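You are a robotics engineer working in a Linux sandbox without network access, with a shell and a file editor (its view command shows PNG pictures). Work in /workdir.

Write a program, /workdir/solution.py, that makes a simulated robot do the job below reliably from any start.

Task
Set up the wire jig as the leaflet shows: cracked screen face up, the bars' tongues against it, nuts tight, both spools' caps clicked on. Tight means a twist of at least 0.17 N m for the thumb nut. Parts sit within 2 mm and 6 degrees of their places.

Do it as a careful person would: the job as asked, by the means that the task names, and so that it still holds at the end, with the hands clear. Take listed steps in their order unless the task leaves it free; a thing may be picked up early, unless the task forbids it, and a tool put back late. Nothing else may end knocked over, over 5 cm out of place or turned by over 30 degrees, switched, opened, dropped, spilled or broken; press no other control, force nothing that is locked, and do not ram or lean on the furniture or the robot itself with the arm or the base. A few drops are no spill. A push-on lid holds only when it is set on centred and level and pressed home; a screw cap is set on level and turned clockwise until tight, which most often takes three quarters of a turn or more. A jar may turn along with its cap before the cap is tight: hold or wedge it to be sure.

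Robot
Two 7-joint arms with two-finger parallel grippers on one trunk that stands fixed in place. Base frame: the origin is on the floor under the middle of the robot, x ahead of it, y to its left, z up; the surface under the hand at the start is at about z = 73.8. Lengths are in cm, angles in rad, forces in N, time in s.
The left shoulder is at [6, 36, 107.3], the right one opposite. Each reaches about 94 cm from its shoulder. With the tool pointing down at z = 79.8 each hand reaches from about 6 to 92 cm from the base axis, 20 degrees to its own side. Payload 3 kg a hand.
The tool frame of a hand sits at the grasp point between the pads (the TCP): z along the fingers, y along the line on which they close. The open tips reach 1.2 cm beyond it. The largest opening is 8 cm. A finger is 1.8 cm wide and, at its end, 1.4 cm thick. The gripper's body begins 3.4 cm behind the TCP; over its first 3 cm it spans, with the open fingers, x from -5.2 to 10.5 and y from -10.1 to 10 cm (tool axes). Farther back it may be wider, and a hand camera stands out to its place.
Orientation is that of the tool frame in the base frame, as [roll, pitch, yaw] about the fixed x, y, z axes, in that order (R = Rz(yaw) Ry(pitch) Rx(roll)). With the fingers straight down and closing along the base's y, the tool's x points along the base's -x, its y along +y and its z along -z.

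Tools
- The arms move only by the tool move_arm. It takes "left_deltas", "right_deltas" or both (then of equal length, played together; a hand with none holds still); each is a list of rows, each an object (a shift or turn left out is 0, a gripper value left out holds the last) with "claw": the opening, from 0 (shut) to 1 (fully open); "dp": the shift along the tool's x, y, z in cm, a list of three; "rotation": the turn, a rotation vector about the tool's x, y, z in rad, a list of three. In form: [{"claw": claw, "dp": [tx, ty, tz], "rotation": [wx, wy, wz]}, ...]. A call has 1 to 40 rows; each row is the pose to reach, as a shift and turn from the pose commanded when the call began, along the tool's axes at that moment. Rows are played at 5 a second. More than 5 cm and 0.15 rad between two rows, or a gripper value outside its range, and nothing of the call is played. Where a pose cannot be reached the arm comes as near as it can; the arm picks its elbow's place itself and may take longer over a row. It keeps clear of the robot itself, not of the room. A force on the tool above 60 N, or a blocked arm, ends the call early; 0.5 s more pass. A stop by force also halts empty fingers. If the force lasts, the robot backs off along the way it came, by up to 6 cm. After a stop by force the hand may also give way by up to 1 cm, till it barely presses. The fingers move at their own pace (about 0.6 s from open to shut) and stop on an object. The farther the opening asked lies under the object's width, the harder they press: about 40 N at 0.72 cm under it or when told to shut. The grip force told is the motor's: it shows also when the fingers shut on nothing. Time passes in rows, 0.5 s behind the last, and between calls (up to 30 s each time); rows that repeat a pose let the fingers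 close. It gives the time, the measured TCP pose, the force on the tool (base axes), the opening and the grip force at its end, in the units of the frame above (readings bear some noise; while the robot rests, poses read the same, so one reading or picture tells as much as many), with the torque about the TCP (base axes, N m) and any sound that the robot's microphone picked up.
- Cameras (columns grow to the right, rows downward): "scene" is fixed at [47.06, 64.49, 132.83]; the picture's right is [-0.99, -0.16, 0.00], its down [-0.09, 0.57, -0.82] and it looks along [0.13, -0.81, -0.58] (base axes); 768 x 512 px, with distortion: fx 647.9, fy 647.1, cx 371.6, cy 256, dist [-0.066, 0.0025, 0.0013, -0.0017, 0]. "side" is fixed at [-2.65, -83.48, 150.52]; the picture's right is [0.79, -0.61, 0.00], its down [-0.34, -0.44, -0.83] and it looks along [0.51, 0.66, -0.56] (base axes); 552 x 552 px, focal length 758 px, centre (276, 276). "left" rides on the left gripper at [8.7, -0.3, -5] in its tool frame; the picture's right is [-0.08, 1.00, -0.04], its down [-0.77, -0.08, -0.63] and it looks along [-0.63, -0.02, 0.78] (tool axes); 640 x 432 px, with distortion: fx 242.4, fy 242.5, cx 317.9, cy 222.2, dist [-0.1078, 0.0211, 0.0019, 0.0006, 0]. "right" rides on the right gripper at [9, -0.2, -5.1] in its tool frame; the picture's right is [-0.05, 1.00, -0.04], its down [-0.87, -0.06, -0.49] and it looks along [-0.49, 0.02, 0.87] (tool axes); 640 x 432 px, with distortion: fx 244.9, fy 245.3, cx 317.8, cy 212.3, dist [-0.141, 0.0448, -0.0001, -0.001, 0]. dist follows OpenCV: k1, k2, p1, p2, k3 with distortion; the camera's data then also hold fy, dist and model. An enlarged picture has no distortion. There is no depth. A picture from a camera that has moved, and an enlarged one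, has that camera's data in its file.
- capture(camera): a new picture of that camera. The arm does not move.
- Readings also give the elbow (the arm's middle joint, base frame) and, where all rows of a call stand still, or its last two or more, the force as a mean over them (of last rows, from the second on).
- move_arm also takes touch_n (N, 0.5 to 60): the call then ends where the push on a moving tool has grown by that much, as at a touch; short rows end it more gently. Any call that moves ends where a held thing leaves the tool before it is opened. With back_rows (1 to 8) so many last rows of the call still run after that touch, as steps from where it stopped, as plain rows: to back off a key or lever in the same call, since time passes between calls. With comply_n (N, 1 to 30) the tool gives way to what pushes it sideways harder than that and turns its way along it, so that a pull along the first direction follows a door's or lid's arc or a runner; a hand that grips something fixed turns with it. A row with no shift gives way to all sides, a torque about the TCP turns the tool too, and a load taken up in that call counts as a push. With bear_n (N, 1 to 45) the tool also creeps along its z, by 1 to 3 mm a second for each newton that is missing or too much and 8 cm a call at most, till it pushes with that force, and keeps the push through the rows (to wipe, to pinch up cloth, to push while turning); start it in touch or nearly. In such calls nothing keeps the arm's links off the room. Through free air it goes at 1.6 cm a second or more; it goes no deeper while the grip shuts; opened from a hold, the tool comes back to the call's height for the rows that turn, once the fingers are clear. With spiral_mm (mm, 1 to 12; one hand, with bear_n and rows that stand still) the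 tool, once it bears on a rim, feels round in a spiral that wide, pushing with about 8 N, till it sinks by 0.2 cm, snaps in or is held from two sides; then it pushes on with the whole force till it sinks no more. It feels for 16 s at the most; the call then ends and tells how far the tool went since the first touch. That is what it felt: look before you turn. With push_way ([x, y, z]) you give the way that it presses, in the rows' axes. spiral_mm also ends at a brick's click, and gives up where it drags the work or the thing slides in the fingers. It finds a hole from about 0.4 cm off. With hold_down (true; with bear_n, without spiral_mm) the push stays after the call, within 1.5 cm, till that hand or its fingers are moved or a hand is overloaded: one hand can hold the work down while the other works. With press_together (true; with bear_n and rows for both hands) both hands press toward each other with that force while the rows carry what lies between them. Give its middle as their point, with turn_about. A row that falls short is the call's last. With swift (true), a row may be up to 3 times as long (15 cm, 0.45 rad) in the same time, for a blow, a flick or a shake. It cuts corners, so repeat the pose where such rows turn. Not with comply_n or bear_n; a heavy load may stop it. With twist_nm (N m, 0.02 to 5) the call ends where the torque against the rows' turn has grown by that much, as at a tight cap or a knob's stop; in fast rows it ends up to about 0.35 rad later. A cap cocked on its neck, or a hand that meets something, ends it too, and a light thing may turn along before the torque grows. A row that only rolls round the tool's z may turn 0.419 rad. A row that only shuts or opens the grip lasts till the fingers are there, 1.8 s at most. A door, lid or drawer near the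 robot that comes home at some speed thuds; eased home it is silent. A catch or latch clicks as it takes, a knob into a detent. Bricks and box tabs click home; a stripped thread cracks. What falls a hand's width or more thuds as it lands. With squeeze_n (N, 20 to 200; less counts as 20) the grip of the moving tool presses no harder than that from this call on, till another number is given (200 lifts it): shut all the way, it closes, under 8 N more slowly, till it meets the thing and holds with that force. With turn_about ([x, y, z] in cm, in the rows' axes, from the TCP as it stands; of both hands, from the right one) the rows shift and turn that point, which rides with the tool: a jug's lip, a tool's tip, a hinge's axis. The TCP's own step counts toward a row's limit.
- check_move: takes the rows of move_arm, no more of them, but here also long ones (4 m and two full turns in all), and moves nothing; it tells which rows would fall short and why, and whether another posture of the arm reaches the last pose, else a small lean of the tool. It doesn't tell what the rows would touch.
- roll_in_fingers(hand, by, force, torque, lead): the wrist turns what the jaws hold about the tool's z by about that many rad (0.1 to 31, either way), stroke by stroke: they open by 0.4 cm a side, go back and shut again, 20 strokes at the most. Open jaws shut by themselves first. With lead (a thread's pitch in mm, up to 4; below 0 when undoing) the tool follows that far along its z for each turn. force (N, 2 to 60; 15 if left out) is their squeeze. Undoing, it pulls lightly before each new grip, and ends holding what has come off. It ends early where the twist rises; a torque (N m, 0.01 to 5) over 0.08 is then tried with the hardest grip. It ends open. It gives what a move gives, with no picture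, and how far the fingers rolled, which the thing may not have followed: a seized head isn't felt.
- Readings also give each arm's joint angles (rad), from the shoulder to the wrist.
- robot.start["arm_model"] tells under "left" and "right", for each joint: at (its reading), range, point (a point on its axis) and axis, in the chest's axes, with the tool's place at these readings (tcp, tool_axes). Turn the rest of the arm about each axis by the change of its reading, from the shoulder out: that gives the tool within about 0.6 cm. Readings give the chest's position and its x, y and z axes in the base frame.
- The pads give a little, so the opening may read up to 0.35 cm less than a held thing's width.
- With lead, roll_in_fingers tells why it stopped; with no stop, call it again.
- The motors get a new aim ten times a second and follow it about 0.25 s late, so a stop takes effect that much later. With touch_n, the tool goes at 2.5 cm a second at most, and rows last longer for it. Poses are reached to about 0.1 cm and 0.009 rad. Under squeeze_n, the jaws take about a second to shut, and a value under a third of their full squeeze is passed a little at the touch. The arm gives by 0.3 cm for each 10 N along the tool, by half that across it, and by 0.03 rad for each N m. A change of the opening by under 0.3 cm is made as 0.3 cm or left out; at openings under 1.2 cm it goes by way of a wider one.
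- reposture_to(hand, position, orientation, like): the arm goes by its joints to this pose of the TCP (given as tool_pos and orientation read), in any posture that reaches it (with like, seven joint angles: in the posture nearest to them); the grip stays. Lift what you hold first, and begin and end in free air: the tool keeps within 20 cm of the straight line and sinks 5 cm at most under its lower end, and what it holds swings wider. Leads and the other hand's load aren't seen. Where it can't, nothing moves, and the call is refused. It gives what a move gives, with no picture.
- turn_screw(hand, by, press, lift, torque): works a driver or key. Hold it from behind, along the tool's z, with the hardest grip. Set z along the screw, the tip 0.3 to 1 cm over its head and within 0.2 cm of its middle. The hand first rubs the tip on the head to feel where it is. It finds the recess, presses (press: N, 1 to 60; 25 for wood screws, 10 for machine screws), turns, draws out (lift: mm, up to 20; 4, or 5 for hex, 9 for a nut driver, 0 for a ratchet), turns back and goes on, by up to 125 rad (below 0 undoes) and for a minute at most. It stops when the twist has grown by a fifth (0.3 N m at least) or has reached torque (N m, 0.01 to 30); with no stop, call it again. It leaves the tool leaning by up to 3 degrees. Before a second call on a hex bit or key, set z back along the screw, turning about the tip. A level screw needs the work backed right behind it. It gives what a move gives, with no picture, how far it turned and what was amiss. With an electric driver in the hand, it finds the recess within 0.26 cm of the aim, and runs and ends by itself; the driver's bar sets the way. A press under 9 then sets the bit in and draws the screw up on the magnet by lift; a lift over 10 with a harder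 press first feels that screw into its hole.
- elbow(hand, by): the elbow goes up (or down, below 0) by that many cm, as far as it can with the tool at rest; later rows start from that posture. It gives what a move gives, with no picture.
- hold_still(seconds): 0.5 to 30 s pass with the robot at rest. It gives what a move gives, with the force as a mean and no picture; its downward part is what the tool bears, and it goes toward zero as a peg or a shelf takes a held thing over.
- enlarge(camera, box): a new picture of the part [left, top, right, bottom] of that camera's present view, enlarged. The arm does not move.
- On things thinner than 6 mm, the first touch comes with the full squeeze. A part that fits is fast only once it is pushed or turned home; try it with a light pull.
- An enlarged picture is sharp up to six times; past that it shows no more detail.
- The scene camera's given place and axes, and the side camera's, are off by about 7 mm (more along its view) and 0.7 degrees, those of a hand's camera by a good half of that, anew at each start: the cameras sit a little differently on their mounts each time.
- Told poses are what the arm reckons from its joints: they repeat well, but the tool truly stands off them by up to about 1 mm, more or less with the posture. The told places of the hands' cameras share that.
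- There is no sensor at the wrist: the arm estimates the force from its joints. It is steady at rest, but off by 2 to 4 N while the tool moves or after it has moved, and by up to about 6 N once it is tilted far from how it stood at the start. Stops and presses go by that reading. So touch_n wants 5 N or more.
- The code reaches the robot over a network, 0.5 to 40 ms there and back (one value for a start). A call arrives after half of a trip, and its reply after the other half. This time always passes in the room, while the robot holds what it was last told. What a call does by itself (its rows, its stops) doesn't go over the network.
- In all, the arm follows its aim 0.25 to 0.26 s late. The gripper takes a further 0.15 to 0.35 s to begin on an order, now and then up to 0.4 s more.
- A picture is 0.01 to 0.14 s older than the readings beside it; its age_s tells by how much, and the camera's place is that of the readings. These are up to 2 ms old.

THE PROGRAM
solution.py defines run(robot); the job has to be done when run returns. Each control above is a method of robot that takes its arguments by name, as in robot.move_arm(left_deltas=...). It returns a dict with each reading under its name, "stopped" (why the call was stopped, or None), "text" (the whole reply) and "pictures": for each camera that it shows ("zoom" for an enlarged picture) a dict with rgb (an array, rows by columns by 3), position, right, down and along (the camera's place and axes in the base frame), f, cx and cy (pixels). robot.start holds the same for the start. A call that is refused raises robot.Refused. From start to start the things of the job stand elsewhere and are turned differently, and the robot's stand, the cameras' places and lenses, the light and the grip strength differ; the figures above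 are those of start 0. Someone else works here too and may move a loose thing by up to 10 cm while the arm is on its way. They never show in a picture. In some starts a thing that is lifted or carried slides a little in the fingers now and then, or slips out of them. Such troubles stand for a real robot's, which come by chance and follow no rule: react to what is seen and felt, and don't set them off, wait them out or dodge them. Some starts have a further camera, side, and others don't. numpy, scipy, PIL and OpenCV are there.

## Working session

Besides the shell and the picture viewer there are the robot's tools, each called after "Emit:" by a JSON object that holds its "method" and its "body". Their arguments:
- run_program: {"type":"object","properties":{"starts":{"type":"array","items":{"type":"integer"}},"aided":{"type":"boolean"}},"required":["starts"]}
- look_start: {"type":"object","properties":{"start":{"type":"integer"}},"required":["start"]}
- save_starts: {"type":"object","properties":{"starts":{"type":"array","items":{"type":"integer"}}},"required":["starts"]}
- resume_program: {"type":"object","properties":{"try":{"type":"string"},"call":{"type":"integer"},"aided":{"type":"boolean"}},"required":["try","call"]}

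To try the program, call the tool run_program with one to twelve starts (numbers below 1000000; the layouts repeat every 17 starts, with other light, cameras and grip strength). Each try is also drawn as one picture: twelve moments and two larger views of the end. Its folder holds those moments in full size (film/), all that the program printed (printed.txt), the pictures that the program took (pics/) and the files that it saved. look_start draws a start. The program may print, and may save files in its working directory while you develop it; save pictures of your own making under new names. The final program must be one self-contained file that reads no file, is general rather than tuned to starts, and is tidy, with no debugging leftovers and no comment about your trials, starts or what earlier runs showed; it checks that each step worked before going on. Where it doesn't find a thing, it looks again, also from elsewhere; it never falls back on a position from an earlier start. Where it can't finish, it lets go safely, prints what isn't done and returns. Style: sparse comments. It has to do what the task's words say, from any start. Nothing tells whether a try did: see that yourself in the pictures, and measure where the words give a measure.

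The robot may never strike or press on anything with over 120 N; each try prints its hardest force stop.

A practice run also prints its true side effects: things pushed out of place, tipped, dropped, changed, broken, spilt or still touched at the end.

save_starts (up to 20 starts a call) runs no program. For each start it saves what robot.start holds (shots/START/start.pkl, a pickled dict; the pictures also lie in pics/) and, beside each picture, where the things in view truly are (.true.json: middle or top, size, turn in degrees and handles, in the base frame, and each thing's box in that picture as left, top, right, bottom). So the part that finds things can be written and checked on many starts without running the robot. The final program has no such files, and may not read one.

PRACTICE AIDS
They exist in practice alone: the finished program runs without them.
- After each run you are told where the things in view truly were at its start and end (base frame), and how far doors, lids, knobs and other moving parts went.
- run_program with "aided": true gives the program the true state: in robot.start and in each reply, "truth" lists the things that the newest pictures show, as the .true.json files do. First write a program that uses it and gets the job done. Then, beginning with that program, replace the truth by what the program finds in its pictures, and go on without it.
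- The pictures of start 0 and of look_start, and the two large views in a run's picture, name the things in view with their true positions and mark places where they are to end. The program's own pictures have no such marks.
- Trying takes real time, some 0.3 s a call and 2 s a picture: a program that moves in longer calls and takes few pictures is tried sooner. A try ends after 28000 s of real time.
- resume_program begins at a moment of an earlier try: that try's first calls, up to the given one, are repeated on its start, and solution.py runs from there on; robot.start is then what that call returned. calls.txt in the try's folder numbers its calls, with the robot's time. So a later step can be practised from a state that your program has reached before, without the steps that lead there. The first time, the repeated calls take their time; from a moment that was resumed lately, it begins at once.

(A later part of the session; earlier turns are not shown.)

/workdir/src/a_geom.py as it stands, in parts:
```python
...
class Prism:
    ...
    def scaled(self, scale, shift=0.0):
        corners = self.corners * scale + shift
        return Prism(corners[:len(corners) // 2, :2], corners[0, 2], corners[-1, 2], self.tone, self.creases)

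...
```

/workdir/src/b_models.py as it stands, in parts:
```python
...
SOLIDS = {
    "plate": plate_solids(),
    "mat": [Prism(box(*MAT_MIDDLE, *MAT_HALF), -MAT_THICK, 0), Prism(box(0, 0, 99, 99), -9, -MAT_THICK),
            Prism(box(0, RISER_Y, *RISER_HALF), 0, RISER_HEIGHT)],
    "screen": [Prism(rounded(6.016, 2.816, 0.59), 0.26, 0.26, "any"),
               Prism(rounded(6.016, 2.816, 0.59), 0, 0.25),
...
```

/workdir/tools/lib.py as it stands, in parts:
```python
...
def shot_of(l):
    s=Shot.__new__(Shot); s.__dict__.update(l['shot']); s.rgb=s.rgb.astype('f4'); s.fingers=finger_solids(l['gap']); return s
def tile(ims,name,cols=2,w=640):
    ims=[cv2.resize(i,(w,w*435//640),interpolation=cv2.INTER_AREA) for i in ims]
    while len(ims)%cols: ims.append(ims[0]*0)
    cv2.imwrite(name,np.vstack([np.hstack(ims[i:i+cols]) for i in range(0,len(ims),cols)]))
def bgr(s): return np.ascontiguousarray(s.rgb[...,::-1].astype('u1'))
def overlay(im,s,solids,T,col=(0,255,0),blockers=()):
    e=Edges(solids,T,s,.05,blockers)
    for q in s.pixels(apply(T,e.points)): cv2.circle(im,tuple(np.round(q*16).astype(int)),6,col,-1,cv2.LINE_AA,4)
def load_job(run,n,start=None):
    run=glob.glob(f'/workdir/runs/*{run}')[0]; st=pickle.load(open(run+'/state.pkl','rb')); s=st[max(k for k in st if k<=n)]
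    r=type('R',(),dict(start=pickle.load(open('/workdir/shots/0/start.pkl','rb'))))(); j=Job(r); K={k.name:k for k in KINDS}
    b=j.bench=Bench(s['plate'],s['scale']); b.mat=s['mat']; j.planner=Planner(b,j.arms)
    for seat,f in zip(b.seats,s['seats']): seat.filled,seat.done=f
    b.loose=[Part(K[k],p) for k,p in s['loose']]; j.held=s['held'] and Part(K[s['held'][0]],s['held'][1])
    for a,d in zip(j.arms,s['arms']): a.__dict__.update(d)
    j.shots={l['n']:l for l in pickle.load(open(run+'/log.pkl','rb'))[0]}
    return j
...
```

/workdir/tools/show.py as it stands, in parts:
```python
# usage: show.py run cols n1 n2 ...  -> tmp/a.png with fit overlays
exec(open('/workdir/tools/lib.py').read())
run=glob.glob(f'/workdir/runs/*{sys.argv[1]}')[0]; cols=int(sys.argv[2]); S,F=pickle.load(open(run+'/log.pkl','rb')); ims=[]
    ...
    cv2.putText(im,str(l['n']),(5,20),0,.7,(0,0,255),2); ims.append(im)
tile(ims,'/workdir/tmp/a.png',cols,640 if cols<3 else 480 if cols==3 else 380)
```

Emit:
{"method": "run_program", "body": {"starts": [3,4,5,6,7,8,9,10,11,12,14,15]}}

```text
start 3: the program ran to its end; ended at 1027 s after 621 calls; force stops 0; side effects: none; picture: runs/022_start3/film.png
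truly, at the start (base frame, cm): cracked screen middle [48.9, 10.5, 76.0], turned 166.0 degrees; clamp bar middle [72.6, 34.4, 75.6], turned 161.0 degrees; clamp bar middle [64.5, 26.2, 75.6], turned 93.0 degrees; clamp bar middle [60.3, 26.6, 75.6], turned 56.0 degrees; clamp bar middle [49.8, 22.5, 75.6], turned -17.0 degrees; wire spool middle [52.2, -4.0, 75.8], turned -23.0 degrees; wire spool middle [54.1, -11.9, 75.8], turned 79.0 degrees; thumb nut middle [65.1, -4.5, 75.8], turned 41.0 degrees; thumb nut middle [69.4, -10.7, 75.8], turned -50.0 degrees; thumb nut middle [59.7, -6.3, 75.8], turned -122.0 degrees; thumb nut middle [62.4, -17.2, 75.8], turned 24.0 degrees; spindle cap middle [43.6, -0.9, 75.9], turned 30.0 degrees; spindle cap middle [40.3, -14.1, 75.3], turned -99.0 degrees; spray bottle middle [53.4, -33.0, 79.5], turned 157.0 degrees; jig board middle [57.6, 10.3, 75.2], turned -92.0 degrees; swab tube middle [76.1, -36.8, 79.3], turned -132.0 degrees
truly, at the end (base frame, cm): cracked screen middle [63.2, 9.9, 77.0], turned -2.0 degrees; clamp bar middle [65.6, 17.9, 76.9], turned 88.0 degrees; clamp bar middle [60.7, 1.9, 76.9], turned -92.0 degrees; clamp bar middle [61.4, 18.0, 76.9], turned 88.0 degrees; clamp bar middle [65.0, 1.8, 76.9], turned -92.0 degrees; wire spool middle [69.0, 9.7, 77.4], turned 52.0 degrees; wire spool middle [57.3, 10.2, 77.4], turned 146.0 degrees; thumb nut middle [61.3, 18.6, 78.0], turned 46.0 degrees; thumb nut middle [65.0, 1.3, 78.0], turned -99.0 degrees; thumb nut middle [65.6, 18.4, 78.0], turned 174.0 degrees; thumb nut middle [60.7, 1.4, 78.0], turned 41.0 degrees; spindle cap middle [68.9, 9.7, 78.7], turned 60.0 degrees; spindle cap middle [57.4, 10.2, 78.7], turned -8.0 degrees; spray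 bottle middle [53.4, -33.0, 79.5], turned 157.0 degrees; spray cap middle [64.8, -38.5, 76.0], turned 40.0 degrees
Trouble: the nut is no longer where it lay
Trouble: the nut does not sit right
The wire jig is set up.

start 4: the program ran to its end; ended at 983 s after 645 calls; force stops 0; side effects: none; picture: runs/022_start4/film.png
truly, at the start (base frame, cm): cracked screen middle [56.9, -4.7, 76.1], turned -157.0 degrees; clamp bar middle [79.7, 8.5, 75.7], turned -47.0 degrees; clamp bar middle [73.0, 11.4, 75.7], turned -7.0 degrees; clamp bar middle [68.4, 10.3, 75.7], turned 78.0 degrees; clamp bar middle [60.9, 11.5, 75.7], turned -54.0 degrees; wire spool middle [58.7, -15.2, 75.9], turned 143.0 degrees; wire spool middle [59.8, -27.8, 75.9], turned 94.0 degrees; thumb nut middle [76.5, -24.2, 75.9], turned -138.0 degrees; thumb nut middle [75.5, -32.8, 75.9], turned 147.0 degrees; thumb nut middle [65.8, -20.6, 75.9], turned -151.0 degrees; thumb nut middle [64.7, -30.9, 75.9], turned 16.0 degrees; spindle cap middle [50.2, -10.9, 76.0], turned -143.0 degrees; spindle cap middle [50.2, -21.3, 76.0], turned 71.0 degrees; spray can middle [75.0, 33.3, 86.5], turned 170.0 degrees; jig board middle [66.5, -6.4, 75.3], turned -98.0 degrees; wire jig plate middle [72.5, -7.2, 77.2], turned -98.0 degrees
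truly, at the end (base frame, cm): cracked screen middle [72.5, -5.4, 77.2], turned -10.0 degrees; clamp bar middle [68.9, -13.4, 77.1], turned -101.0 degrees; clamp bar middle [76.1, 2.5, 77.1], turned 80.0 degrees; clamp bar middle [71.7, 3.3, 77.1], turned 80.0 degrees; clamp bar middle [73.3, -14.1, 77.1], turned -100.0 degrees; wire spool middle [58.7, -15.2, 75.9], turned 143.0 degrees; wire spool middle [59.8, -27.8, 75.9], turned 94.0 degrees; thumb nut middle [76.5, -24.2, 75.9], turned -138.0 degrees; thumb nut middle [76.2, 3.1, 78.3], turned 176.0 degrees; thumb nut middle [65.8, -20.6, 75.9], turned -151.0 degrees; thumb nut middle [71.7, 3.8, 79.0], turned 5.0 degrees; spindle cap middle [50.2, -10.9, 76.0], turned -143.0 degrees; spindle cap middle [50.2, -21.3, 76.0], turned 71.0 degrees; spray cap middle [69.5, -56.8, 76.1], turned 45.0 degrees; spray can middle [75.0, 33.3, 86.5], turned 170.0 degrees
Trouble: the right arm did not get through (stopped in row 14 (right hand): the held thing left the tool; the commanded pose is now the measured one)
Trouble: the screen is no longer where it lay
Trouble: the screen is no longer where it lay
Trouble: the nut does not sit right
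Trouble: the nut does not sit right
Trouble: the nut does not sit right
Trouble: the nut does not sit right
Trouble: the nut does not sit right
Trouble: the nut does not sit right
Trouble: the left arm did not get through (stopped in row 3 (left hand): the held thing left the tool; the commanded pose is now the measured one)
Trouble: the nut does not sit right
Not done: near left nut, far right nut, near right nut, far spool, near spool, far cap, near cap

start 5: the program ran to its end; ended at 673 s after 459 calls; force stops 0; side effects: none; picture: runs/022_start5/film.png
truly, at the start (base frame, cm): cracked screen middle [47.4, -8.8, 75.4], turned 165.0 degrees; clamp bar middle [75.5, 5.3, 75.0], turned 23.0 degrees; clamp bar middle [66.1, 7.3, 75.1], turned -8.0 degrees; clamp bar middle [60.7, 9.7, 75.1], turned 82.0 degrees; clamp bar middle [53.5, 4.8, 75.1], turned 165.0 degrees; wire spool middle [49.0, -23.3, 75.2], turned -151.0 degrees; wire spool middle [45.5, -36.3, 75.2], turned 16.0 degrees; thumb nut middle [61.5, -25.4, 75.3], turned -115.0 degrees; thumb nut middle [58.8, -31.2, 75.3], turned -162.0 degrees; thumb nut middle [56.6, -25.7, 75.3], turned 55.0 degrees; thumb nut middle [56.1, -37.5, 75.3], turned -120.0 degrees; spindle cap middle [39.3, -24.6, 75.4], turned 77.0 degrees; spindle cap middle [35.2, -34.4, 74.8], turned 87.0 degrees; wire jig plate middle [62.4, -11.3, 76.5], turned -101.0 degrees; jig board middle [56.5, -10.1, 74.6], turned -101.0 degrees; spray cap middle [55.2, -61.5, 75.3], turned 95.0 degrees
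truly, at the end (base frame, cm): cracked screen middle [62.6, -11.0, 76.5], turned -10.0 degrees; clamp bar middle [59.0, -18.8, 76.4], turned -100.0 degrees; clamp bar middle [63.4, -19.6, 76.4], turned -100.0 degrees; clamp bar middle [66.2, -3.1, 76.4], turned 80.0 degrees; clamp bar middle [61.8, -2.3, 76.6], turned 75.0 degrees; wire spool middle [49.1, -23.3, 75.2], turned -151.0 degrees; wire spool middle [45.5, -36.3, 75.2], turned 16.0 degrees; thumb nut middle [61.5, -25.4, 75.3], turned -115.0 degrees; thumb nut middle [58.8, -31.2, 75.3], turned -162.0 degrees; thumb nut middle [66.3, -2.6, 78.3], turned 102.0 degrees; thumb nut middle [56.1, -37.5, 75.3], turned -120.0 degrees; spindle cap middle [39.3, -24.6, 75.4], turned 77.0 degrees; spindle cap middle [35.2, -34.4, 74.8], turned 87.0 degrees; spray cap middle [55.2, -61.5, 75.3], turned 95.0 degrees
Trouble: the nut does not sit right
Trouble: the nut does not sit right
Trouble: the nut does not sit right
Trouble: the nut does not sit right
Trouble: the right arm did not get through (stopped in row 3 (right hand): the held thing left the tool; the commanded pose is now the measured one)
Trouble: the nut does not sit right
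Trouble: the nut does not sit right
Not done: far left nut, near left nut, far right nut, near right nut, far spool, near spool, far cap, near cap

start 6: the program ran to its end; ended at 492 s after 338 calls; force stops 0; side effects: wj base was pushed out of place; picture: runs/022_start6/film.png
truly, at the start (base frame, cm): cracked screen middle [62.3, 10.7, 75.8], turned 158.0 degrees; clamp bar middle [83.9, 30.7, 75.5], turned 167.0 degrees; clamp bar middle [77.1, 27.4, 75.5], turned 33.0 degrees; clamp bar middle [72.0, 28.9, 75.5], turned -70.0 degrees; clamp bar middle [65.0, 30.1, 75.5], turned 172.0 degrees; wire spool middle [69.6, -6.7, 75.6], turned -113.0 degrees; wire spool middle [67.4, -14.8, 75.6], turned -62.0 degrees; thumb nut middle [80.7, -4.1, 75.7], turned -156.0 degrees; thumb nut middle [83.4, -10.3, 75.7], turned 49.0 degrees; thumb nut middle [74.2, -5.8, 75.7], turned -75.0 degrees; thumb nut middle [73.9, -16.1, 75.7], turned -5.0 degrees; spindle cap middle [65.2, -2.1, 75.8], turned 20.0 degrees; spindle cap middle [58.3, -15.9, 75.8], turned -118.0 degrees; spray cap middle [79.4, -40.4, 75.8], turned 63.0 degrees; jig board middle [71.5, 10.2, 75.0], turned -90.0 degrees; wire jig plate middle [77.5, 10.2, 77.0], turned -90.0 degrees
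truly, at the end (base frame, cm): cracked screen middle [65.2, -6.9, 77.3], turned 54.0 degrees; clamp bar middle [59.6, -0.1, 77.5], turned 145.0 degrees; clamp bar middle [70.6, -13.6, 77.1], turned -36.0 degrees; clamp bar middle [73.3, -10.0, 77.2], turned -36.0 degrees; clamp bar middle [57.0, -3.7, 77.4], turned 143.0 degrees; wire spool middle [74.6, -17.0, 75.6], turned -69.0 degrees; wire spool middle [72.6, -22.2, 75.6], turned -59.0 degrees; thumb nut middle [81.3, -10.6, 75.7], turned -85.0 degrees; thumb nut middle [84.7, -13.8, 75.7], turned 49.0 degrees; thumb nut middle [76.1, -13.4, 75.7], turned 11.0 degrees; thumb nut middle [59.2, 0.2, 79.3], turned -7.0 degrees; spindle cap middle [70.5, -20.4, 75.8], turned 86.0 degrees; spindle cap middle [59.5, -19.5, 75.8], turned -117.0 degrees; spray can middle [73.1, 53.3, 86.2], turned -138.0 degrees
Trouble: the nut does not sit right
Trouble: the nut does not sit right
Trouble: the plate is no longer where it lay
Trouble: the jig plate is not to be seen
Trouble: the jig plate is not to be seen
Trouble: the jig plate is not to be seen
Trouble: the jig plate is not to be seen
Not done: far left nut, near left nut, far right nut, near right nut, far spool, near spool, far cap, near cap

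start 7: the program ran to its end; ended at 1117 s after 641 calls; force stops 0; side effects: none; picture: runs/022_start7/film.png
truly, at the start (base frame, cm): cracked screen middle [59.9, -8.0, 76.0], turned 168.0 degrees; clamp bar middle [87.5, 8.3, 75.7], turned 97.0 degrees; clamp bar middle [79.0, 9.6, 75.7], turned -172.0 degrees; clamp bar middle [72.9, 10.1, 75.7], turned -106.0 degrees; clamp bar middle [64.5, 4.1, 75.7], turned -136.0 degrees; wire spool middle [58.8, -19.5, 75.8], turned -94.0 degrees; wire spool middle [62.0, -34.9, 75.8], turned -99.0 degrees; thumb nut middle [78.6, -30.4, 75.9], turned -28.0 degrees; thumb nut middle [74.3, -31.5, 75.9], turned -118.0 degrees; thumb nut middle [71.5, -25.1, 75.9], turned 32.0 degrees; thumb nut middle [70.5, -35.5, 75.9], turned 12.0 degrees; spindle cap middle [51.4, -28.4, 76.0], turned 170.0 degrees; spindle cap middle [51.4, -34.3, 76.0], turned 54.0 degrees; cotton bud pot middle [51.7, -56.2, 79.4], turned -17.0 degrees; jig board middle [69.3, -9.4, 75.3], turned -100.0 degrees; wire jig plate middle [75.2, -10.4, 77.2], turned -100.0 degrees
truly, at the end (base frame, cm): cracked screen middle [72.2, -10.5, 77.1], turned -12.0 degrees; clamp bar middle [68.4, -18.0, 77.0], turned -102.0 degrees; clamp bar middle [71.7, -2.0, 77.0], turned 79.0 degrees; clamp bar middle [72.6, -18.9, 77.0], turned -102.0 degrees; clamp bar middle [76.0, -2.9, 77.0], turned 78.0 degrees; wire spool middle [78.0, -11.6, 77.5], turned -156.0 degrees; wire spool middle [66.4, -9.3, 77.5], turned -125.0 degrees; thumb nut middle [71.8, -1.4, 78.2], turned -104.0 degrees; thumb nut middle [76.1, -2.3, 78.2], turned -160.0 degrees; thumb nut middle [72.6, -19.5, 78.2], turned -17.0 degrees; thumb nut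 middle [68.3, -18.6, 78.2], turned -54.0 degrees; spindle cap middle [78.0, -11.6, 78.9], turned -180.0 degrees; spindle cap middle [66.4, -9.2, 78.9], turned -173.0 degrees; cotton bud pot middle [51.7, -56.2, 79.4], turned -17.0 degrees
Trouble: the fingers met something beside the bar
The wire jig is set up.

start 8: the program ran to its end; ended at 1116 s after 672 calls; force stops 0; side effects: none; picture: runs/022_start8/film.png
truly, at the start (base frame, cm): cracked screen middle [59.0, 1.6, 76.2], turned 19.0 degrees; clamp bar middle [77.0, 19.9, 75.9], turned 126.0 degrees; clamp bar middle [71.6, 23.0, 75.9], turned 161.0 degrees; clamp bar middle [69.0, 18.9, 75.9], turned -40.0 degrees; clamp bar middle [61.8, 22.1, 75.9], turned -16.0 degrees; wire spool middle [66.1, -14.6, 76.0], turned -60.0 degrees; wire spool middle [70.1, -23.7, 76.0], turned -91.0 degrees; thumb nut middle [78.6, -12.2, 76.1], turned -8.0 degrees; thumb nut middle [80.1, -22.3, 76.1], turned -171.0 degrees; thumb nut middle [71.3, -14.7, 76.1], turned 162.0 degrees; thumb nut middle [74.1, -26.4, 76.1], turned -129.0 degrees; spindle cap middle [59.9, -8.3, 76.2], turned 118.0 degrees; spindle cap middle [55.4, -25.0, 76.2], turned 104.0 degrees; jig board middle [68.3, 1.7, 75.4], turned -88.0 degrees; wire jig plate middle [74.4, 1.9, 77.4], turned -88.0 degrees; cotton bud pot middle [67.5, -45.6, 79.5], turned 125.0 degrees
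truly, at the end (base frame, cm): cracked screen middle [74.5, 1.9, 77.3], turned 2.0 degrees; clamp bar middle [76.5, 10.4, 77.2], turned 92.0 degrees; clamp bar middle [72.0, 10.3, 77.2], turned 92.0 degrees; clamp bar middle [77.1, -6.4, 77.2], turned -88.0 degrees; clamp bar middle [72.5, -6.6, 77.2], turned -88.0 degrees; wire spool middle [80.5, 2.1, 77.7], turned 17.0 degrees; wire spool middle [68.4, 1.7, 77.7], turned -106.0 degrees; thumb nut middle [71.9, 10.9, 78.4], turned -11.0 degrees; thumb nut middle [76.4, 11.0, 78.4], turned 158.0 degrees; thumb nut middle [77.0, -7.1, 78.4], turned -179.0 degrees; thumb nut middle [72.5, -7.2, 78.4], turned -94.0 degrees; spindle cap middle [68.4, 1.7, 79.2], turned 133.0 degrees; spindle cap middle [80.6, 2.1, 79.2], turned 155.0 degrees; cotton bud pot middle [67.5, -45.6, 79.5], turned 125.0 degrees
Trouble: the bar is no longer where it lay
Trouble: the plate is no longer where it lay
Trouble: the plate is no longer where it lay
The wire jig is set up.

start 9: the program ran to its end; ended at 968 s after 569 calls; force stops 0; side effects: none; picture: runs/022_start9/film.png
truly, at the start (base frame, cm): cracked screen middle [63.0, 2.1, 74.6], turned -8.0 degrees; clamp bar middle [82.6, 20.3, 74.3], turned -75.0 degrees; clamp bar middle [78.1, 16.2, 74.3], turned -22.0 degrees; clamp bar middle [69.8, 16.4, 74.3], turned 14.0 degrees; clamp bar middle [69.1, 22.3, 74.3], turned 101.0 degrees; wire spool middle [64.9, -13.1, 74.4], turned -85.0 degrees; wire spool middle [63.8, -21.8, 74.4], turned -175.0 degrees; thumb nut middle [78.0, -14.6, 74.4], turned 33.0 degrees; thumb nut middle [81.7, -19.1, 74.4], turned -153.0 degrees; thumb nut middle [71.0, -15.5, 74.4], turned -170.0 degrees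; thumb nut middle [72.8, -26.4, 74.4], turned 147.0 degrees; spindle cap middle [60.4, -11.5, 74.5], turned 70.0 degrees; spindle cap middle [60.9, -25.0, 74.5], turned -80.0 degrees; spray can middle [62.1, -46.8, 85.0], turned 155.0 degrees; solvent bottle middle [77.1, -39.6, 80.4], turned 62.0 degrees; spray cap middle [73.6, -48.3, 74.5], turned 121.0 degrees
truly, at the end (base frame, cm): cracked screen middle [74.9, 0.1, 75.6], turned -11.0 degrees; clamp bar middle [71.2, -7.4, 75.6], turned -100.0 degrees; clamp bar middle [75.5, -8.2, 75.6], turned -101.0 degrees; clamp bar middle [74.3, 8.4, 75.6], turned 79.0 degrees; clamp bar middle [78.5, 7.6, 75.6], turned 79.0 degrees; wire spool middle [80.6, -1.0, 76.0], turned -141.0 degrees; wire spool middle [69.2, 1.2, 76.0], turned 136.0 degrees; thumb nut middle [74.4, 9.0, 76.7], turned 23.0 degrees; thumb nut middle [71.1, -8.0, 76.7], turned 128.0 degrees; thumb nut middle [78.6, 8.2, 76.7], turned 145.0 degrees; thumb nut middle [75.3, -8.8, 76.7], turned 130.0 degrees; spindle cap middle [80.6, -1.0, 77.4], turned 51.0 degrees; spindle cap middle [69.1, 1.2, 77.4], turned -45.0 degrees; spray can middle [62.1, -46.8, 85.0], turned 155.0 degrees
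The wire jig is set up.

start 10: the program ran to its end; ended at 742 s after 489 calls; force stops 0; side effects: none; picture: runs/022_start10/film.png
truly, at the start (base frame, cm): cracked screen middle [52.4, -5.3, 76.0], turned -7.0 degrees; clamp bar middle [76.6, 12.3, 75.6], turned -105.0 degrees; clamp bar middle [70.6, 11.6, 75.6], turned -90.0 degrees; clamp bar middle [61.7, 11.6, 75.6], turned -161.0 degrees; clamp bar middle [61.8, 7.1, 75.6], turned 177.0 degrees; wire spool middle [57.8, -21.7, 75.8], turned -46.0 degrees; wire spool middle [55.8, -31.6, 75.8], turned 67.0 degrees; thumb nut middle [74.2, -22.4, 75.8], turned -16.0 degrees; thumb nut middle [70.9, -35.8, 75.8], turned 134.0 degrees; thumb nut middle [63.6, -27.8, 75.8], turned -118.0 degrees; thumb nut middle [62.6, -32.6, 75.8], turned 140.0 degrees; spindle cap middle [51.9, -21.5, 75.9], turned -4.0 degrees; spindle cap middle [46.5, -26.4, 75.9], turned 36.0 degrees; spray bottle middle [56.0, -48.4, 79.1], turned 106.0 degrees; spray cap middle [66.7, -56.6, 75.8], turned 61.0 degrees; swab tube middle [77.3, -53.3, 79.3], turned -85.0 degrees
truly, at the end (base frame, cm): cracked screen middle [68.0, -7.0, 77.0], turned -5.0 degrees; clamp bar middle [66.5, 1.7, 77.0], turned 85.0 degrees; clamp bar middle [69.5, -15.5, 77.0], turned -95.0 degrees; clamp bar middle [70.9, 1.3, 77.0], turned 83.0 degrees; clamp bar middle [65.0, -15.1, 77.0], turned -95.0 degrees; wire spool middle [57.8, -21.7, 75.8], turned -46.0 degrees; wire spool middle [55.8, -31.6, 75.8], turned 67.0 degrees; thumb nut middle [74.2, -22.4, 75.8], turned -16.0 degrees; thumb nut middle [70.9, -35.8, 75.8], turned 134.0 degrees; thumb nut middle [71.0, 1.8, 78.9], turned -78.0 degrees; thumb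 nut middle [62.6, -32.6, 75.8], turned 140.0 degrees; spindle cap middle [51.9, -21.5, 75.9], turned -4.0 degrees; spindle cap middle [46.5, -26.4, 75.9], turned 36.0 degrees; spray bottle middle [56.0, -48.4, 79.1], turned 106.0 degrees; spray cap middle [66.7, -56.6, 75.8], turned 61.0 degrees
Trouble: the bar is no longer where it lay
Trouble: the nut does not sit right
Trouble: the nut does not sit right
Trouble: the nut does not sit right
Trouble: the nut does not sit right
Trouble: the nut does not sit right
Trouble: the nut does not sit right
Trouble: the nut does not sit right
Not done: far left nut, near left nut, far right nut, near right nut, far spool, near spool, far cap, near cap

start 11: the program ran to its end; ended at 904 s after 551 calls; force stops 0; side effects: none; picture: runs/022_start11/film.png
truly, at the start (base frame, cm): cracked screen middle [50.2, 19.5, 75.8], turned -6.0 degrees; clamp bar middle [70.6, 41.0, 75.5], turned 8.0 degrees; clamp bar middle [67.9, 39.5, 75.5], turned 126.0 degrees; clamp bar middle [58.0, 36.1, 75.5], turned -108.0 degrees; clamp bar middle [49.9, 39.8, 75.5], turned 165.0 degrees; wire spool middle [56.1, 3.5, 75.6], turned 144.0 degrees; wire spool middle [60.5, -3.4, 75.6], turned 100.0 degrees; thumb nut middle [73.9, 5.9, 75.7], turned 21.0 degrees; thumb nut middle [74.9, -2.2, 75.7], turned -38.0 degrees; thumb nut middle [66.3, 1.5, 75.7], turned -25.0 degrees; thumb nut middle [69.4, -3.0, 75.7], turned -66.0 degrees; spindle cap middle [48.0, 3.5, 75.8], turned -87.0 degrees; spindle cap middle [52.2, -5.7, 75.8], turned -108.0 degrees; cotton bud pot middle [59.9, -27.5, 79.1], turned 88.0 degrees; spray bottle middle [83.5, -20.8, 79.3], turned -58.0 degrees; spray cap middle [75.8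, -28.7, 75.8], turned 120.0 degrees
truly, at the end (base frame, cm): cracked screen middle [65.6, 20.9, 76.9], turned 7.0 degrees; clamp bar middle [68.8, 12.9, 76.8], turned -83.0 degrees; clamp bar middle [64.5, 12.2, 76.8], turned -83.0 degrees; clamp bar middle [62.3, 29.0, 76.8], turned 98.0 degrees; clamp bar middle [66.8, 29.5, 76.8], turned 97.0 degrees; wire spool middle [56.1, 3.5, 75.6], turned 144.0 degrees; wire spool middle [60.5, -3.4, 75.6], turned 100.0 degrees; thumb nut middle [68.9, 12.2, 78.0], turned -58.0 degrees; thumb nut middle [75.5, -2.7, 75.7], turned -172.0 degrees; thumb nut middle [66.7, 30.1, 78.0], turned -74.0 degrees; thumb nut middle [62.2, 29.5, 78.0], turned -45.0 degrees; spindle cap middle [48.0, 3.5, 75.8], turned -87.0 degrees; spindle cap middle [52.2, -5.7, 75.8], turned -108.0 degrees; spray can middle [67.1, 62.1, 86.2], turned 138.0 degrees; cotton bud pot middle [59.9, -27.5, 79.1], turned 88.0 degrees
Trouble: the right arm did not get through (stopped in row 4 (right hand): the held thing left the tool; the commanded pose is now the measured one)
Trouble: the right arm did not get through (stopped in row 5 (right hand): the held thing left the tool; the commanded pose is now the measured one)
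Trouble: the nut is no longer where it lay
Trouble: the nut is no longer where it lay
Trouble: the nut is no longer where it lay
Trouble: the nut is no longer where it lay
Trouble: the nut is no longer where it lay
Not done: near right nut, far spool, near spool, far cap, near cap

start 12: the program ran to its end; ended at 682 s after 407 calls; force stops 0; side effects: none; picture: runs/022_start12/film.png
truly, at the start (base frame, cm): cracked screen middle [48.0, -11.1, 75.1], turned 160.0 degrees; clamp bar middle [68.8, 4.1, 74.7], turned -77.0 degrees; clamp bar middle [64.2, 7.3, 74.7], turned 78.0 degrees; clamp bar middle [59.5, 5.6, 74.7], turned -119.0 degrees; clamp bar middle [55.5, 10.3, 74.7], turned 100.0 degrees; wire spool middle [46.8, -26.4, 74.9], turned 82.0 degrees; wire spool middle [52.7, -33.8, 74.9], turned 56.0 degrees; thumb nut middle [68.3, -28.3, 74.9], turned -5.0 degrees; thumb nut middle [62.8, -36.3, 74.9], turned -94.0 degrees; thumb nut middle [54.9, -29.1, 74.9], turned -51.0 degrees; thumb nut middle [58.2, -39.2, 74.9], turned 25.0 degrees; spindle cap middle [44.6, -20.6, 75.0], turned 156.0 degrees; spindle cap middle [40.5, -31.9, 75.0], turned 143.0 degrees; jig board middle [56.8, -11.7, 74.3], turned -97.0 degrees; wire jig plate middle [62.7, -12.4, 76.2], turned -97.0 degrees; spray bottle middle [65.5, -57.3, 79.0], turned -94.0 degrees
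truly, at the end (base frame, cm): cracked screen middle [62.7, -12.4, 76.1], turned -7.0 degrees; clamp bar middle [46.4, 0.5, 74.7], turned -90.0 degrees; clamp bar middle [61.5, -4.0, 76.1], turned 83.0 degrees; clamp bar middle [59.5, 5.6, 74.7], turned -119.0 degrees; clamp bar middle [55.5, 10.3, 74.7], turned 100.0 degrees; wire spool middle [46.8, -26.4, 74.9], turned 82.0 degrees; wire spool middle [52.7, -33.8, 74.9], turned 56.0 degrees; thumb nut middle [68.3, -28.3, 74.9], turned -5.0 degrees; thumb nut middle [62.8, -36.3, 74.9], turned -94.0 degrees; thumb nut middle [54.9, -29.1, 74.9], turned -51.0 degrees; thumb nut middle [58.2, -39.2, 74.9], turned 25.0 degrees; spindle cap middle [44.6, -20.6, 75.0], turned 156.0 degrees; spindle cap middle [40.5, -31.9, 75.0], turned 143.0 degrees; spray bottle middle [65.5, -57.3, 79.0], turned -94.0 degrees; spray cap middle [60.7, -61.1, 75.2], turned 63.0 degrees
Trouble: the left arm did not get through (stopped in row 23 (left hand): the held thing left the tool; the commanded pose is now the measured one)
Trouble: the plate is no longer where it lay
Trouble: the bar does not sit right
Trouble: the plate is no longer where it lay
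Trouble: the plate is no longer where it lay
Trouble: the plate is no longer where it lay
Trouble: the plate is no longer where it lay
Trouble: the plate is no longer where it lay
Trouble: the plate is no longer where it lay
Trouble: the plate is no longer where it lay
Not done: far right bar, near right bar, far left nut, near left nut, far right nut, near right nut, far spool, near spool, far cap, near cap

start 14: the program ran to its end; ended at 531 s after 317 calls; force stops 0; side effects: none; picture: runs/022_start14/film.png
truly, at the start (base frame, cm): cracked screen middle [63.9, -1.5, 74.9], turned 0.0 degrees; clamp bar middle [90.3, 19.8, 74.4], turned -147.0 degrees; clamp bar middle [75.3, 18.8, 74.5], turned -54.0 degrees; clamp bar middle [72.5, 14.3, 74.5], turned -178.0 degrees; clamp bar middle [67.7, 21.2, 74.5], turned 80.0 degrees; wire spool middle [71.4, -17.0, 74.7], turned 75.0 degrees; wire spool middle [67.9, -24.7, 74.7], turned -161.0 degrees; thumb nut middle [85.7, -16.6, 74.7], turned -4.0 degrees; thumb nut middle [84.0, -20.8, 74.7], turned 24.0 degrees; thumb nut middle [78.2, -16.5, 74.7], turned 117.0 degrees; thumb nut middle [76.7, -23.3, 74.7], turned -133.0 degrees; spindle cap middle [59.7, -11.6, 74.8], turned -43.0 degrees; spindle cap middle [60.6, -23.0, 74.8], turned 94.0 degrees; solvent bottle middle [63.4, -46.0, 80.6], turned 143.0 degrees; jig board middle [73.6, -1.3, 74.1], turned -90.0 degrees; wire jig plate middle [79.7, -1.4, 76.0], turned -90.0 degrees
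truly, at the end (base frame, cm): cracked screen middle [76.1, -1.4, 75.9], turned 1.0 degrees; clamp bar middle [90.3, 19.8, 74.4], turned -147.0 degrees; clamp bar middle [78.4, -9.9, 75.9], turned -90.0 degrees; clamp bar middle [73.8, 6.9, 75.9], turned 91.0 degrees; clamp bar middle [78.3, 7.1, 75.9], turned 90.0 degrees; wire spool middle [71.4, -17.0, 74.7], turned 75.0 degrees; wire spool middle [67.9, -24.7, 74.7], turned -161.0 degrees; thumb nut middle [85.7, -16.6, 74.7], turned -4.0 degrees; thumb nut middle [84.0, -20.8, 74.7], turned 24.0 degrees; thumb nut middle [78.2, -16.5, 74.7], turned 117.0 degrees; thumb nut middle [76.7, -23.3, 74.7], turned -133.0 degrees; spindle cap middle [59.7, -11.6, 74.8], turned -43.0 degrees; spindle cap middle [60.6, -23.0, 74.8], turned 94.0 degrees; solvent bottle middle [63.4, -46.0, 80.6], turned 143.0 degrees
Trouble: no bar can be gripped
Trouble: no bar can be gripped
Trouble: no bar can be gripped
Trouble: no bar can be gripped
Trouble: no bar can be gripped
Trouble: no bar can be gripped
Trouble: no bar can be gripped
Not done: near right bar, far left nut, near left nut, far right nut, near right nut, far spool, near spool, far cap, near cap

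start 15: the program ran to its end; ended at 756 s after 478 calls; force stops 0; side effects: none; picture: runs/022_start15/film.png
truly, at the start (base frame, cm): cracked screen middle [61.8, 12.7, 75.3], turned 20.0 degrees; clamp bar middle [78.7, 33.8, 75.0], turned 154.0 degrees; clamp bar middle [74.5, 30.9, 75.0], turned 49.0 degrees; clamp bar middle [67.7, 30.9, 75.0], turned 56.0 degrees; clamp bar middle [61.3, 36.0, 75.0], turned -116.0 degrees; wire spool middle [70.4, -2.1, 75.2], turned 56.0 degrees; wire spool middle [71.9, -11.7, 75.2], turned -145.0 degrees; thumb nut middle [80.5, -1.8, 75.2], turned -111.0 degrees; thumb nut middle [81.6, -14.5, 75.2], turned 152.0 degrees; thumb nut middle [76.9, -1.6, 75.2], turned -15.0 degrees; thumb nut middle [79.4, -7.3, 75.2], turned 149.0 degrees; spindle cap middle [57.8, 0.6, 75.3], turned -159.0 degrees; spindle cap middle [59.9, -15.4, 75.3], turned 167.0 degrees; solvent bottle middle [76.3, -30.3, 81.1], turned 26.0 degrees; jig board middle [70.9, 13.2, 74.6], turned -83.0 degrees; wire jig plate middle [76.9, 13.9, 76.5], turned -83.0 degrees
truly, at the end (base frame, cm): cracked screen middle [72.8, 13.8, 76.4], turned 0.0 degrees; clamp bar middle [70.5, 5.5, 76.4], turned -90.0 degrees; clamp bar middle [70.6, 22.0, 76.4], turned 90.0 degrees; clamp bar middle [75.0, 22.0, 76.4], turned 89.0 degrees; clamp bar middle [74.9, 5.5, 76.4], turned -90.0 degrees; wire spool middle [70.4, -2.0, 75.2], turned 56.0 degrees; wire spool middle [71.9, -11.6, 75.2], turned -145.0 degrees; thumb nut middle [80.5, -1.8, 75.2], turned -111.0 degrees; thumb nut middle [81.6, -14.5, 75.2], turned 152.0 degrees; thumb nut middle [77.0, -2.0, 75.3], turned -29.0 degrees; thumb nut middle [75.0, 22.6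, 77.5], turned -61.0 degrees; spindle cap middle [57.8, 0.6, 75.3], turned -159.0 degrees; spindle cap middle [59.9, -15.4, 75.3], turned 167.0 degrees
Trouble: the plate is no longer where it lay
Trouble: the right arm did not get through (stopped in row 4 (right hand): the held thing left the tool; the commanded pose is now the measured one)
Trouble: the nut is no longer where it lay
Trouble: the nut is no longer where it lay
Trouble: the nut is no longer where it lay
Trouble: the nut is no longer where it lay
Trouble: the nut is no longer where it lay
Trouble: the nut is no longer where it lay
Not done: near left nut, far right nut, near right nut, far spool, near spool, far cap, near cap
```

```bash
cd /workdir; for s in 3 4 5 6 7 8 9 10 11 15; do echo == $s $(grep -m1 SURVEY runs/022_start$s/dev.txt | cut -d' ' -f3,4) $(tail -1 runs/022_start$s/dev.txt); grep -E "sits .* nut" runs/022_start$s/dev.txt | awk '{printf "%s %s %s ", $1,$7,$0=="" ? "" : ""; match($0,/\[[^]]*\] \[[^]]*\]$/); s=substr($0,RSTART); gsub(/[][]/,"",s); split(s,a," "); printf "z%s; ", a[3]}' | cut -c1-220; echo; done
```

```text
== 3 0.9605 13 [621] REAL 1682 CPU 51
[175] 0.98  z0.637; [226] 0.98  z0.001; [245] 0.94  z0.637; [304] 0.96  z0.019; [332] 0.0  z0.054; [353] 0.82  z0.617; [412] 0.95  z-0.022; [433] 0.98  z0.667; [456] 0.87  z0.601; [507] 0.83  z-0.002; 

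== 4 1.0042 13 [645] REAL 1347 CPU 110
[286] 0.87  z0.682; [309] 0.94  z0.594; [371] 0.89  z0.002; [392] 0.92  z0.703; [415] 0.92  z0.661; [435] 0.88  z0.677; [458] 0.92  z0.729; [479] 0.93  z0.684; [502] 0.93  z0.736; [523] 0.93  z0.679; [546] 0.92  z0.721; 

== 5 0.9965 13 [459] REAL 860 CPU 57
[198] 0.93  z0.681; [221] 0.94  z0.711; [242] 0.93  z0.695; [265] 0.93  z0.706; [286] 0.92  z0.674; [309] 0.92  z0.708; [330] 0.91  z0.692; [353] 0.93  z0.692; [392] 0.93  z0.696; [413] 0.9  z0.676; [436] 0.92  z0.7; [45

== 6 1.0086 13 [338] REAL 700 CPU 65
[199] 0.99  z0.739; [224] 0.96  z0.717; [243] 0.98  z0.715; [268] 0.97  z0.722; 

== 7 0.9749 13 [641] REAL 1906 CPU 85
[255] 0.86  z0.573; [317] 0.84  z0.014; [336] 0.9  z0.588; [394] 0.89  z0.026; [413] 0.81  z0.581; [476] 0.88  z-0.001; [495] 0.91  z0.579; [542] 0.97  z0.02; 

== 8 1.0137 13 [672] REAL 1711 CPU 100
[249] 0.0  z-0.224; [268] 0.97  z0.508; [308] 0.96  z0.025; [341] 0.9  z0.482; [392] 0.89  z0.014; [434] 0.0  z-0.037; [453] 0.84  z0.477; [493] 0.97  z-0.019; [512] 0.86  z0.476; [566] 0.87  z0.005; 

== 9 0.9665 13 [569] REAL 1683 CPU 61
[217] 0.99  z0.568; [264] 0.94  z0.011; [297] 0.91  z0.553; [344] 0.88  z-0.01; [365] 0.88  z0.554; [412] 0.96  z0.014; [431] 0.92  z0.55; [478] 0.97  z0.034; 

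== 10 1.002 13 [489] REAL 919 CPU 75
[223] 0.92  z0.71; [246] 0.95  z0.728; [267] 0.87  z0.686; [290] 0.93  z0.716; [311] 0.92  z0.691; [334] 0.93  z0.728; [355] 0.91  z0.7; [378] 0.95  z0.724; [399] 0.91  z0.692; [422] 0.92  z0.715; [443] 0.94  z0.698; [46

== 11 1.0059 13 [551] REAL 1376 CPU 73
[189] 0.96  z0.498; [236] 0.87  z0.016; [255] 0.91  z0.472; [302] 0.9  z0.007; [321] 0.93  z0.496; [368] 0.91  z0.032; [400] 0.0  z-0.234; [432] 0.0  z-0.139; [460] 0.0  z-0.069; [488] 0.0  z-0.217; [516] 0.0  z-0.069; [

== 15 0.9949 13 [478] REAL 1002 CPU 70
[209] 0.98  z0.551; [284] 0.94  z0.024; [299] 0.92  z0.01; [331] 0.0  z-0.083; [359] 0.0  z-0.074; [387] 0.0  z-0.052; [415] 0.0  z-0.066; [443] 0.0  z-0.061; [471] 0.0  z-0.134; 
```

```bash
cd /workdir && for s in 4 11 12 15; do echo == $s; grep -E "PRINT Tr|PLAN|SURVEY|left the tool" runs/022_start$s/dev.txt | grep -B1 -A5 -m2 "left the tool" | grep -v "PRINT Trouble: the .* arm" | cut -c1-260; done
```

```text
== 4
[62] PLAN screen 3.5 right pitch 8 w 5.7 at [56.875 -4.716 76.01 ] to [72.478 -7.213 77.011]
[66] travel/move R24 t 124.1 [65.61, -6.0, 82.54] F [-0.3, -1.2, 1.9] T 0.12 g 4.5 0.1 J -0.0 0.8 0.6 0.5 stopped in row 14 (right hand): the held thing left the tool
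[89] SURVEY 1.0042 12 bar[80.0, 8.2, 75.3]0.97 bar[73.6, 11.3, 75.2]0.92 bar[61.2, 11.1, 75.3]0.88 bar[68.5, 10.9, 75.2]0.83 cap[50.2, -21.3, 75.3]0.91 cap[50.2, -10.9, 75.3]0.89 nut[64.7, -30.9, 75.3]1.00 nut[76.5, -24.2, 75.3]0.90 nut[75.4, -32.7, 75.3]0.85 
[97] PRINT Trouble: the screen is no longer where it lay
[117] SURVEY 1.0042 13 bar[80.0, 8.2, 75.3]0.97 bar[61.1, 11.1, 75.3]0.92 bar[73.6, 11.3, 75.2]0.92 bar[68.5, 10.9, 75.2]0.83 cap[50.2, -21.4, 75.3]1.00 cap[50.2, -10.9, 75.3]0.93 nut[64.7, -30.9, 75.3]1.00 nut[76.5, -24.2, 75.3]0.90 nut[65.8, -20.6, 75.3]0.90
[125] PRINT Trouble: the screen is no longer where it lay
[145] SURVEY 1.0042 13 bar[80.0, 8.2, 75.3]0.97 bar[61.1, 11.1, 75.3]0.92 bar[73.6, 11.3, 75.2]0.92 bar[68.5, 10.9, 75.2]0.83 cap[50.2, -21.4, 75.3]1.00 cap[50.2, -10.9, 75.3]0.93 nut[76.5, -24.2, 75.3]0.90 nut[65.8, -20.6, 75.3]0.90 nut[75.4, -32.7, 75.3]0.86
== 11
[373] PLAN nut 0.4 right pitch 0 w 2.4 at [74.949 -2.285 75.004] to [64.494 11.612 77.259]
[377] travel/move R8 t 621.2 [71.16, 2.88, 82.18] F [1.1, 0.6, 0.1] T -0.11 g 0.0 29.6 J 0.2 1.1 0.6 -0.2 stopped in row 4 (right hand): the held thing left the tool
[397] SURVEY 1.0059 4 cap[52.2, -5.8, 75.0]0.86 cap[48.1, 3.5, 75.0]0.75 nut[77.8, -3.3, 74.9]0.77 spool[56.1, 3.4, 75.0]0.91
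[405] PLAN nut 1.7 right pitch -8 w 2.4 at [77.952 -3.295 74.629] to [51.521 -0.519 74.974]
[409] travel/move R10 t 672.2 [69.94, -2.4, 82.17] F [1.6, 0.2, -0.3] T -0.02 g 0.42 0.0 J 0.1 0.9 0.4 -0.4 stopped in row 5 (right hand): the held thing left the tool
[429] SURVEY 1.0059 5 cap[52.2, -5.8, 75.0]0.86 cap[48.1, 3.5, 75.0]0.76 nut[75.2, -2.7, 75.0]0.82 spool[56.1, 3.4, 75.0]0.91 spool[60.6, -3.5, 75.0]0.86
== 12
[77] PLAN screen 1.9 left pitch 0 w 5.5 at [ 47.994 -10.983  75.078] to [ 62.712 -12.427  75.967]
[81] travel/move L23 t 146.8 [62.65, -12.42, 78.36] F [0.3, -2.2, 1.2] T 0.03 g 2.64 0.1 J 0.4 1.0 0.4 -0.8 stopped in row 23 (left hand): the held thing left the tool
[104] SURVEY 0.9814 13 bar[59.3, 5.0, 74.2]0.99 bar[55.3, 10.8, 74.2]0.99 bar[69.0, 3.5, 74.3]0.97 bar[64.3, 7.8, 74.2]0.91 cap[44.5, -20.7, 74.3]0.81 cap[40.7, -31.9, 74.2]0.77 nut[58.1, -39.3, 74.2]0.88 nut[68.4, -28.5, 74.3]0.86 nut[62.7, -36.5, 74.2]0.81 n
[107] PRINT Trouble: the plate is no longer where it lay
[127] SURVEY 0.9814 13 bar[59.3, 5.0, 74.2]0.99 bar[55.3, 10.8, 74.2]0.99 bar[69.0, 3.5, 74.3]0.97 bar[64.3, 7.8, 74.2]0.91 cap[44.4, -20.6, 74.2]0.81 cap[40.7, -31.9, 74.2]0.77 nut[58.1, -39.3, 74.2]0.88 nut[68.0, -28.4, 74.2]0.88 nut[54.8, -29.3, 74.2]0.85 n
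[133] PLAN screen 1.4 left pitch 0 w 5.5 at [ 62.644 -12.46   76.236] to [ 62.731 -12.355  76.095]
[154] PLAN bar 1.4 right pitch 0 w 1.3 at [64.275  7.741 74.175] to [65.936 -3.903 75.753]
== 15
[304] PLAN nut 1.7 right pitch -8 w 2.3 at [76.89  -1.608 74.452] to [60.883 -3.068 74.447]
[308] travel/move R12 t 491.1 [73.98, -1.89, 81.97] F [-0.5, -1.4, 2.0] T 0.09 g 0.0 10.9 J 0.1 1.0 0.5 0.0 stopped in row 4 (right hand): the held thing left the tool
[328] SURVEY 0.9949 7 cap[59.9, -15.4, 74.4]0.89 cap[57.8, 0.6, 74.4]0.84 nut[80.5, -1.8, 74.4]0.91 nut[81.6, -14.6, 74.4]0.88 nut[77.0, -2.0, 74.4]0.77 spool[72.0, -11.7, 74.4]0.90 spool[70.5, -2.1, 74.4]0.88
[336] PRINT Trouble: the nut is no longer where it lay
[356] SURVEY 0.9949 7 cap[59.9, -15.4, 74.4]0.89 cap[57.8, 0.6, 74.4]0.84 nut[80.5, -1.8, 74.4]0.91 nut[81.6, -14.6, 74.4]0.88 nut[76.9, -2.0, 74.4]0.71 spool[72.0, -11.7, 74.4]0.90 spool[70.4, -2.1, 74.4]0.88
[364] PRINT Trouble: the nut is no longer where it lay
[384] SURVEY 0.9949 7 cap[59.9, -15.4, 74.4]0.89 cap[57.8, 0.6, 74.4]0.84 nut[80.5, -1.8, 74.4]0.91 nut[81.6, -14.6, 74.4]0.88 nut[76.9, -2.0, 74.4]0.71 spool[72.0, -11.7, 74.4]0.90 spool[70.4, -2.1, 74.4]0.89
```

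```bash
cd /workdir && cat > tools/multi.py <<'E'
# usage: multi.py cols run:n[r] ...  -> tmp/a.png
exec(open('/workdir/tools/lib.py').read())
cols=int(sys.argv[1]); ims=[]; cache={}
for arg in sys.argv[2:]:
    if ':' in arg: name,arg=arg.split(':')
    if name not in cache: cache={name:pickle.load(open(sorted(glob.glob(f'/workdir/runs/*{name}' if '_' in name else f'/workdir/runs/*_start{name}'))[-1]+'/log.pkl','rb'))}
    S,F=cache[name]; n=int(arg.rstrip('r')); l=min(S,key=lambda l:abs(l['n']-n)); s=shot_of(l); im=bgr(s)
    fs=[f for f in F if f[0]==l['n'] and f[1]] if not arg.endswith('r') else []
    best={}
    for f in fs:
        if f[1][0] not in best or f[4]>best[f[1][0]][4]: best[f[1][0]]=f
    bl=[]
    for (_,nm,g,T,sc,scale),c in zip(best.values(),[(0,255,0),(0,255,255),(255,0,255)]):
        sol=[q.scaled(scale) for q in SOLIDS[nm[0]]]; overlay(im,s,sol,T,c,bl if nm[0]=='plate' else ()); bl.append((T,sol))
    cv2.putText(im,f"{name[-2:]}:{l['n']} "+' '.join(f'{f[4]:.2f}' for f in best.values()),(5,22),0,.8,(0,0,255),2); ims.append(im)
tile(ims,'/workdir/tmp/a.png',cols,640 if cols<3 else 480 if cols==3 else 380)
E
python tools/multi.py 4 4:84r 97r 11:403 405 435r 437r 12:107 133 15:334r 336r 364r 8:249
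```

```text
(no output)
```

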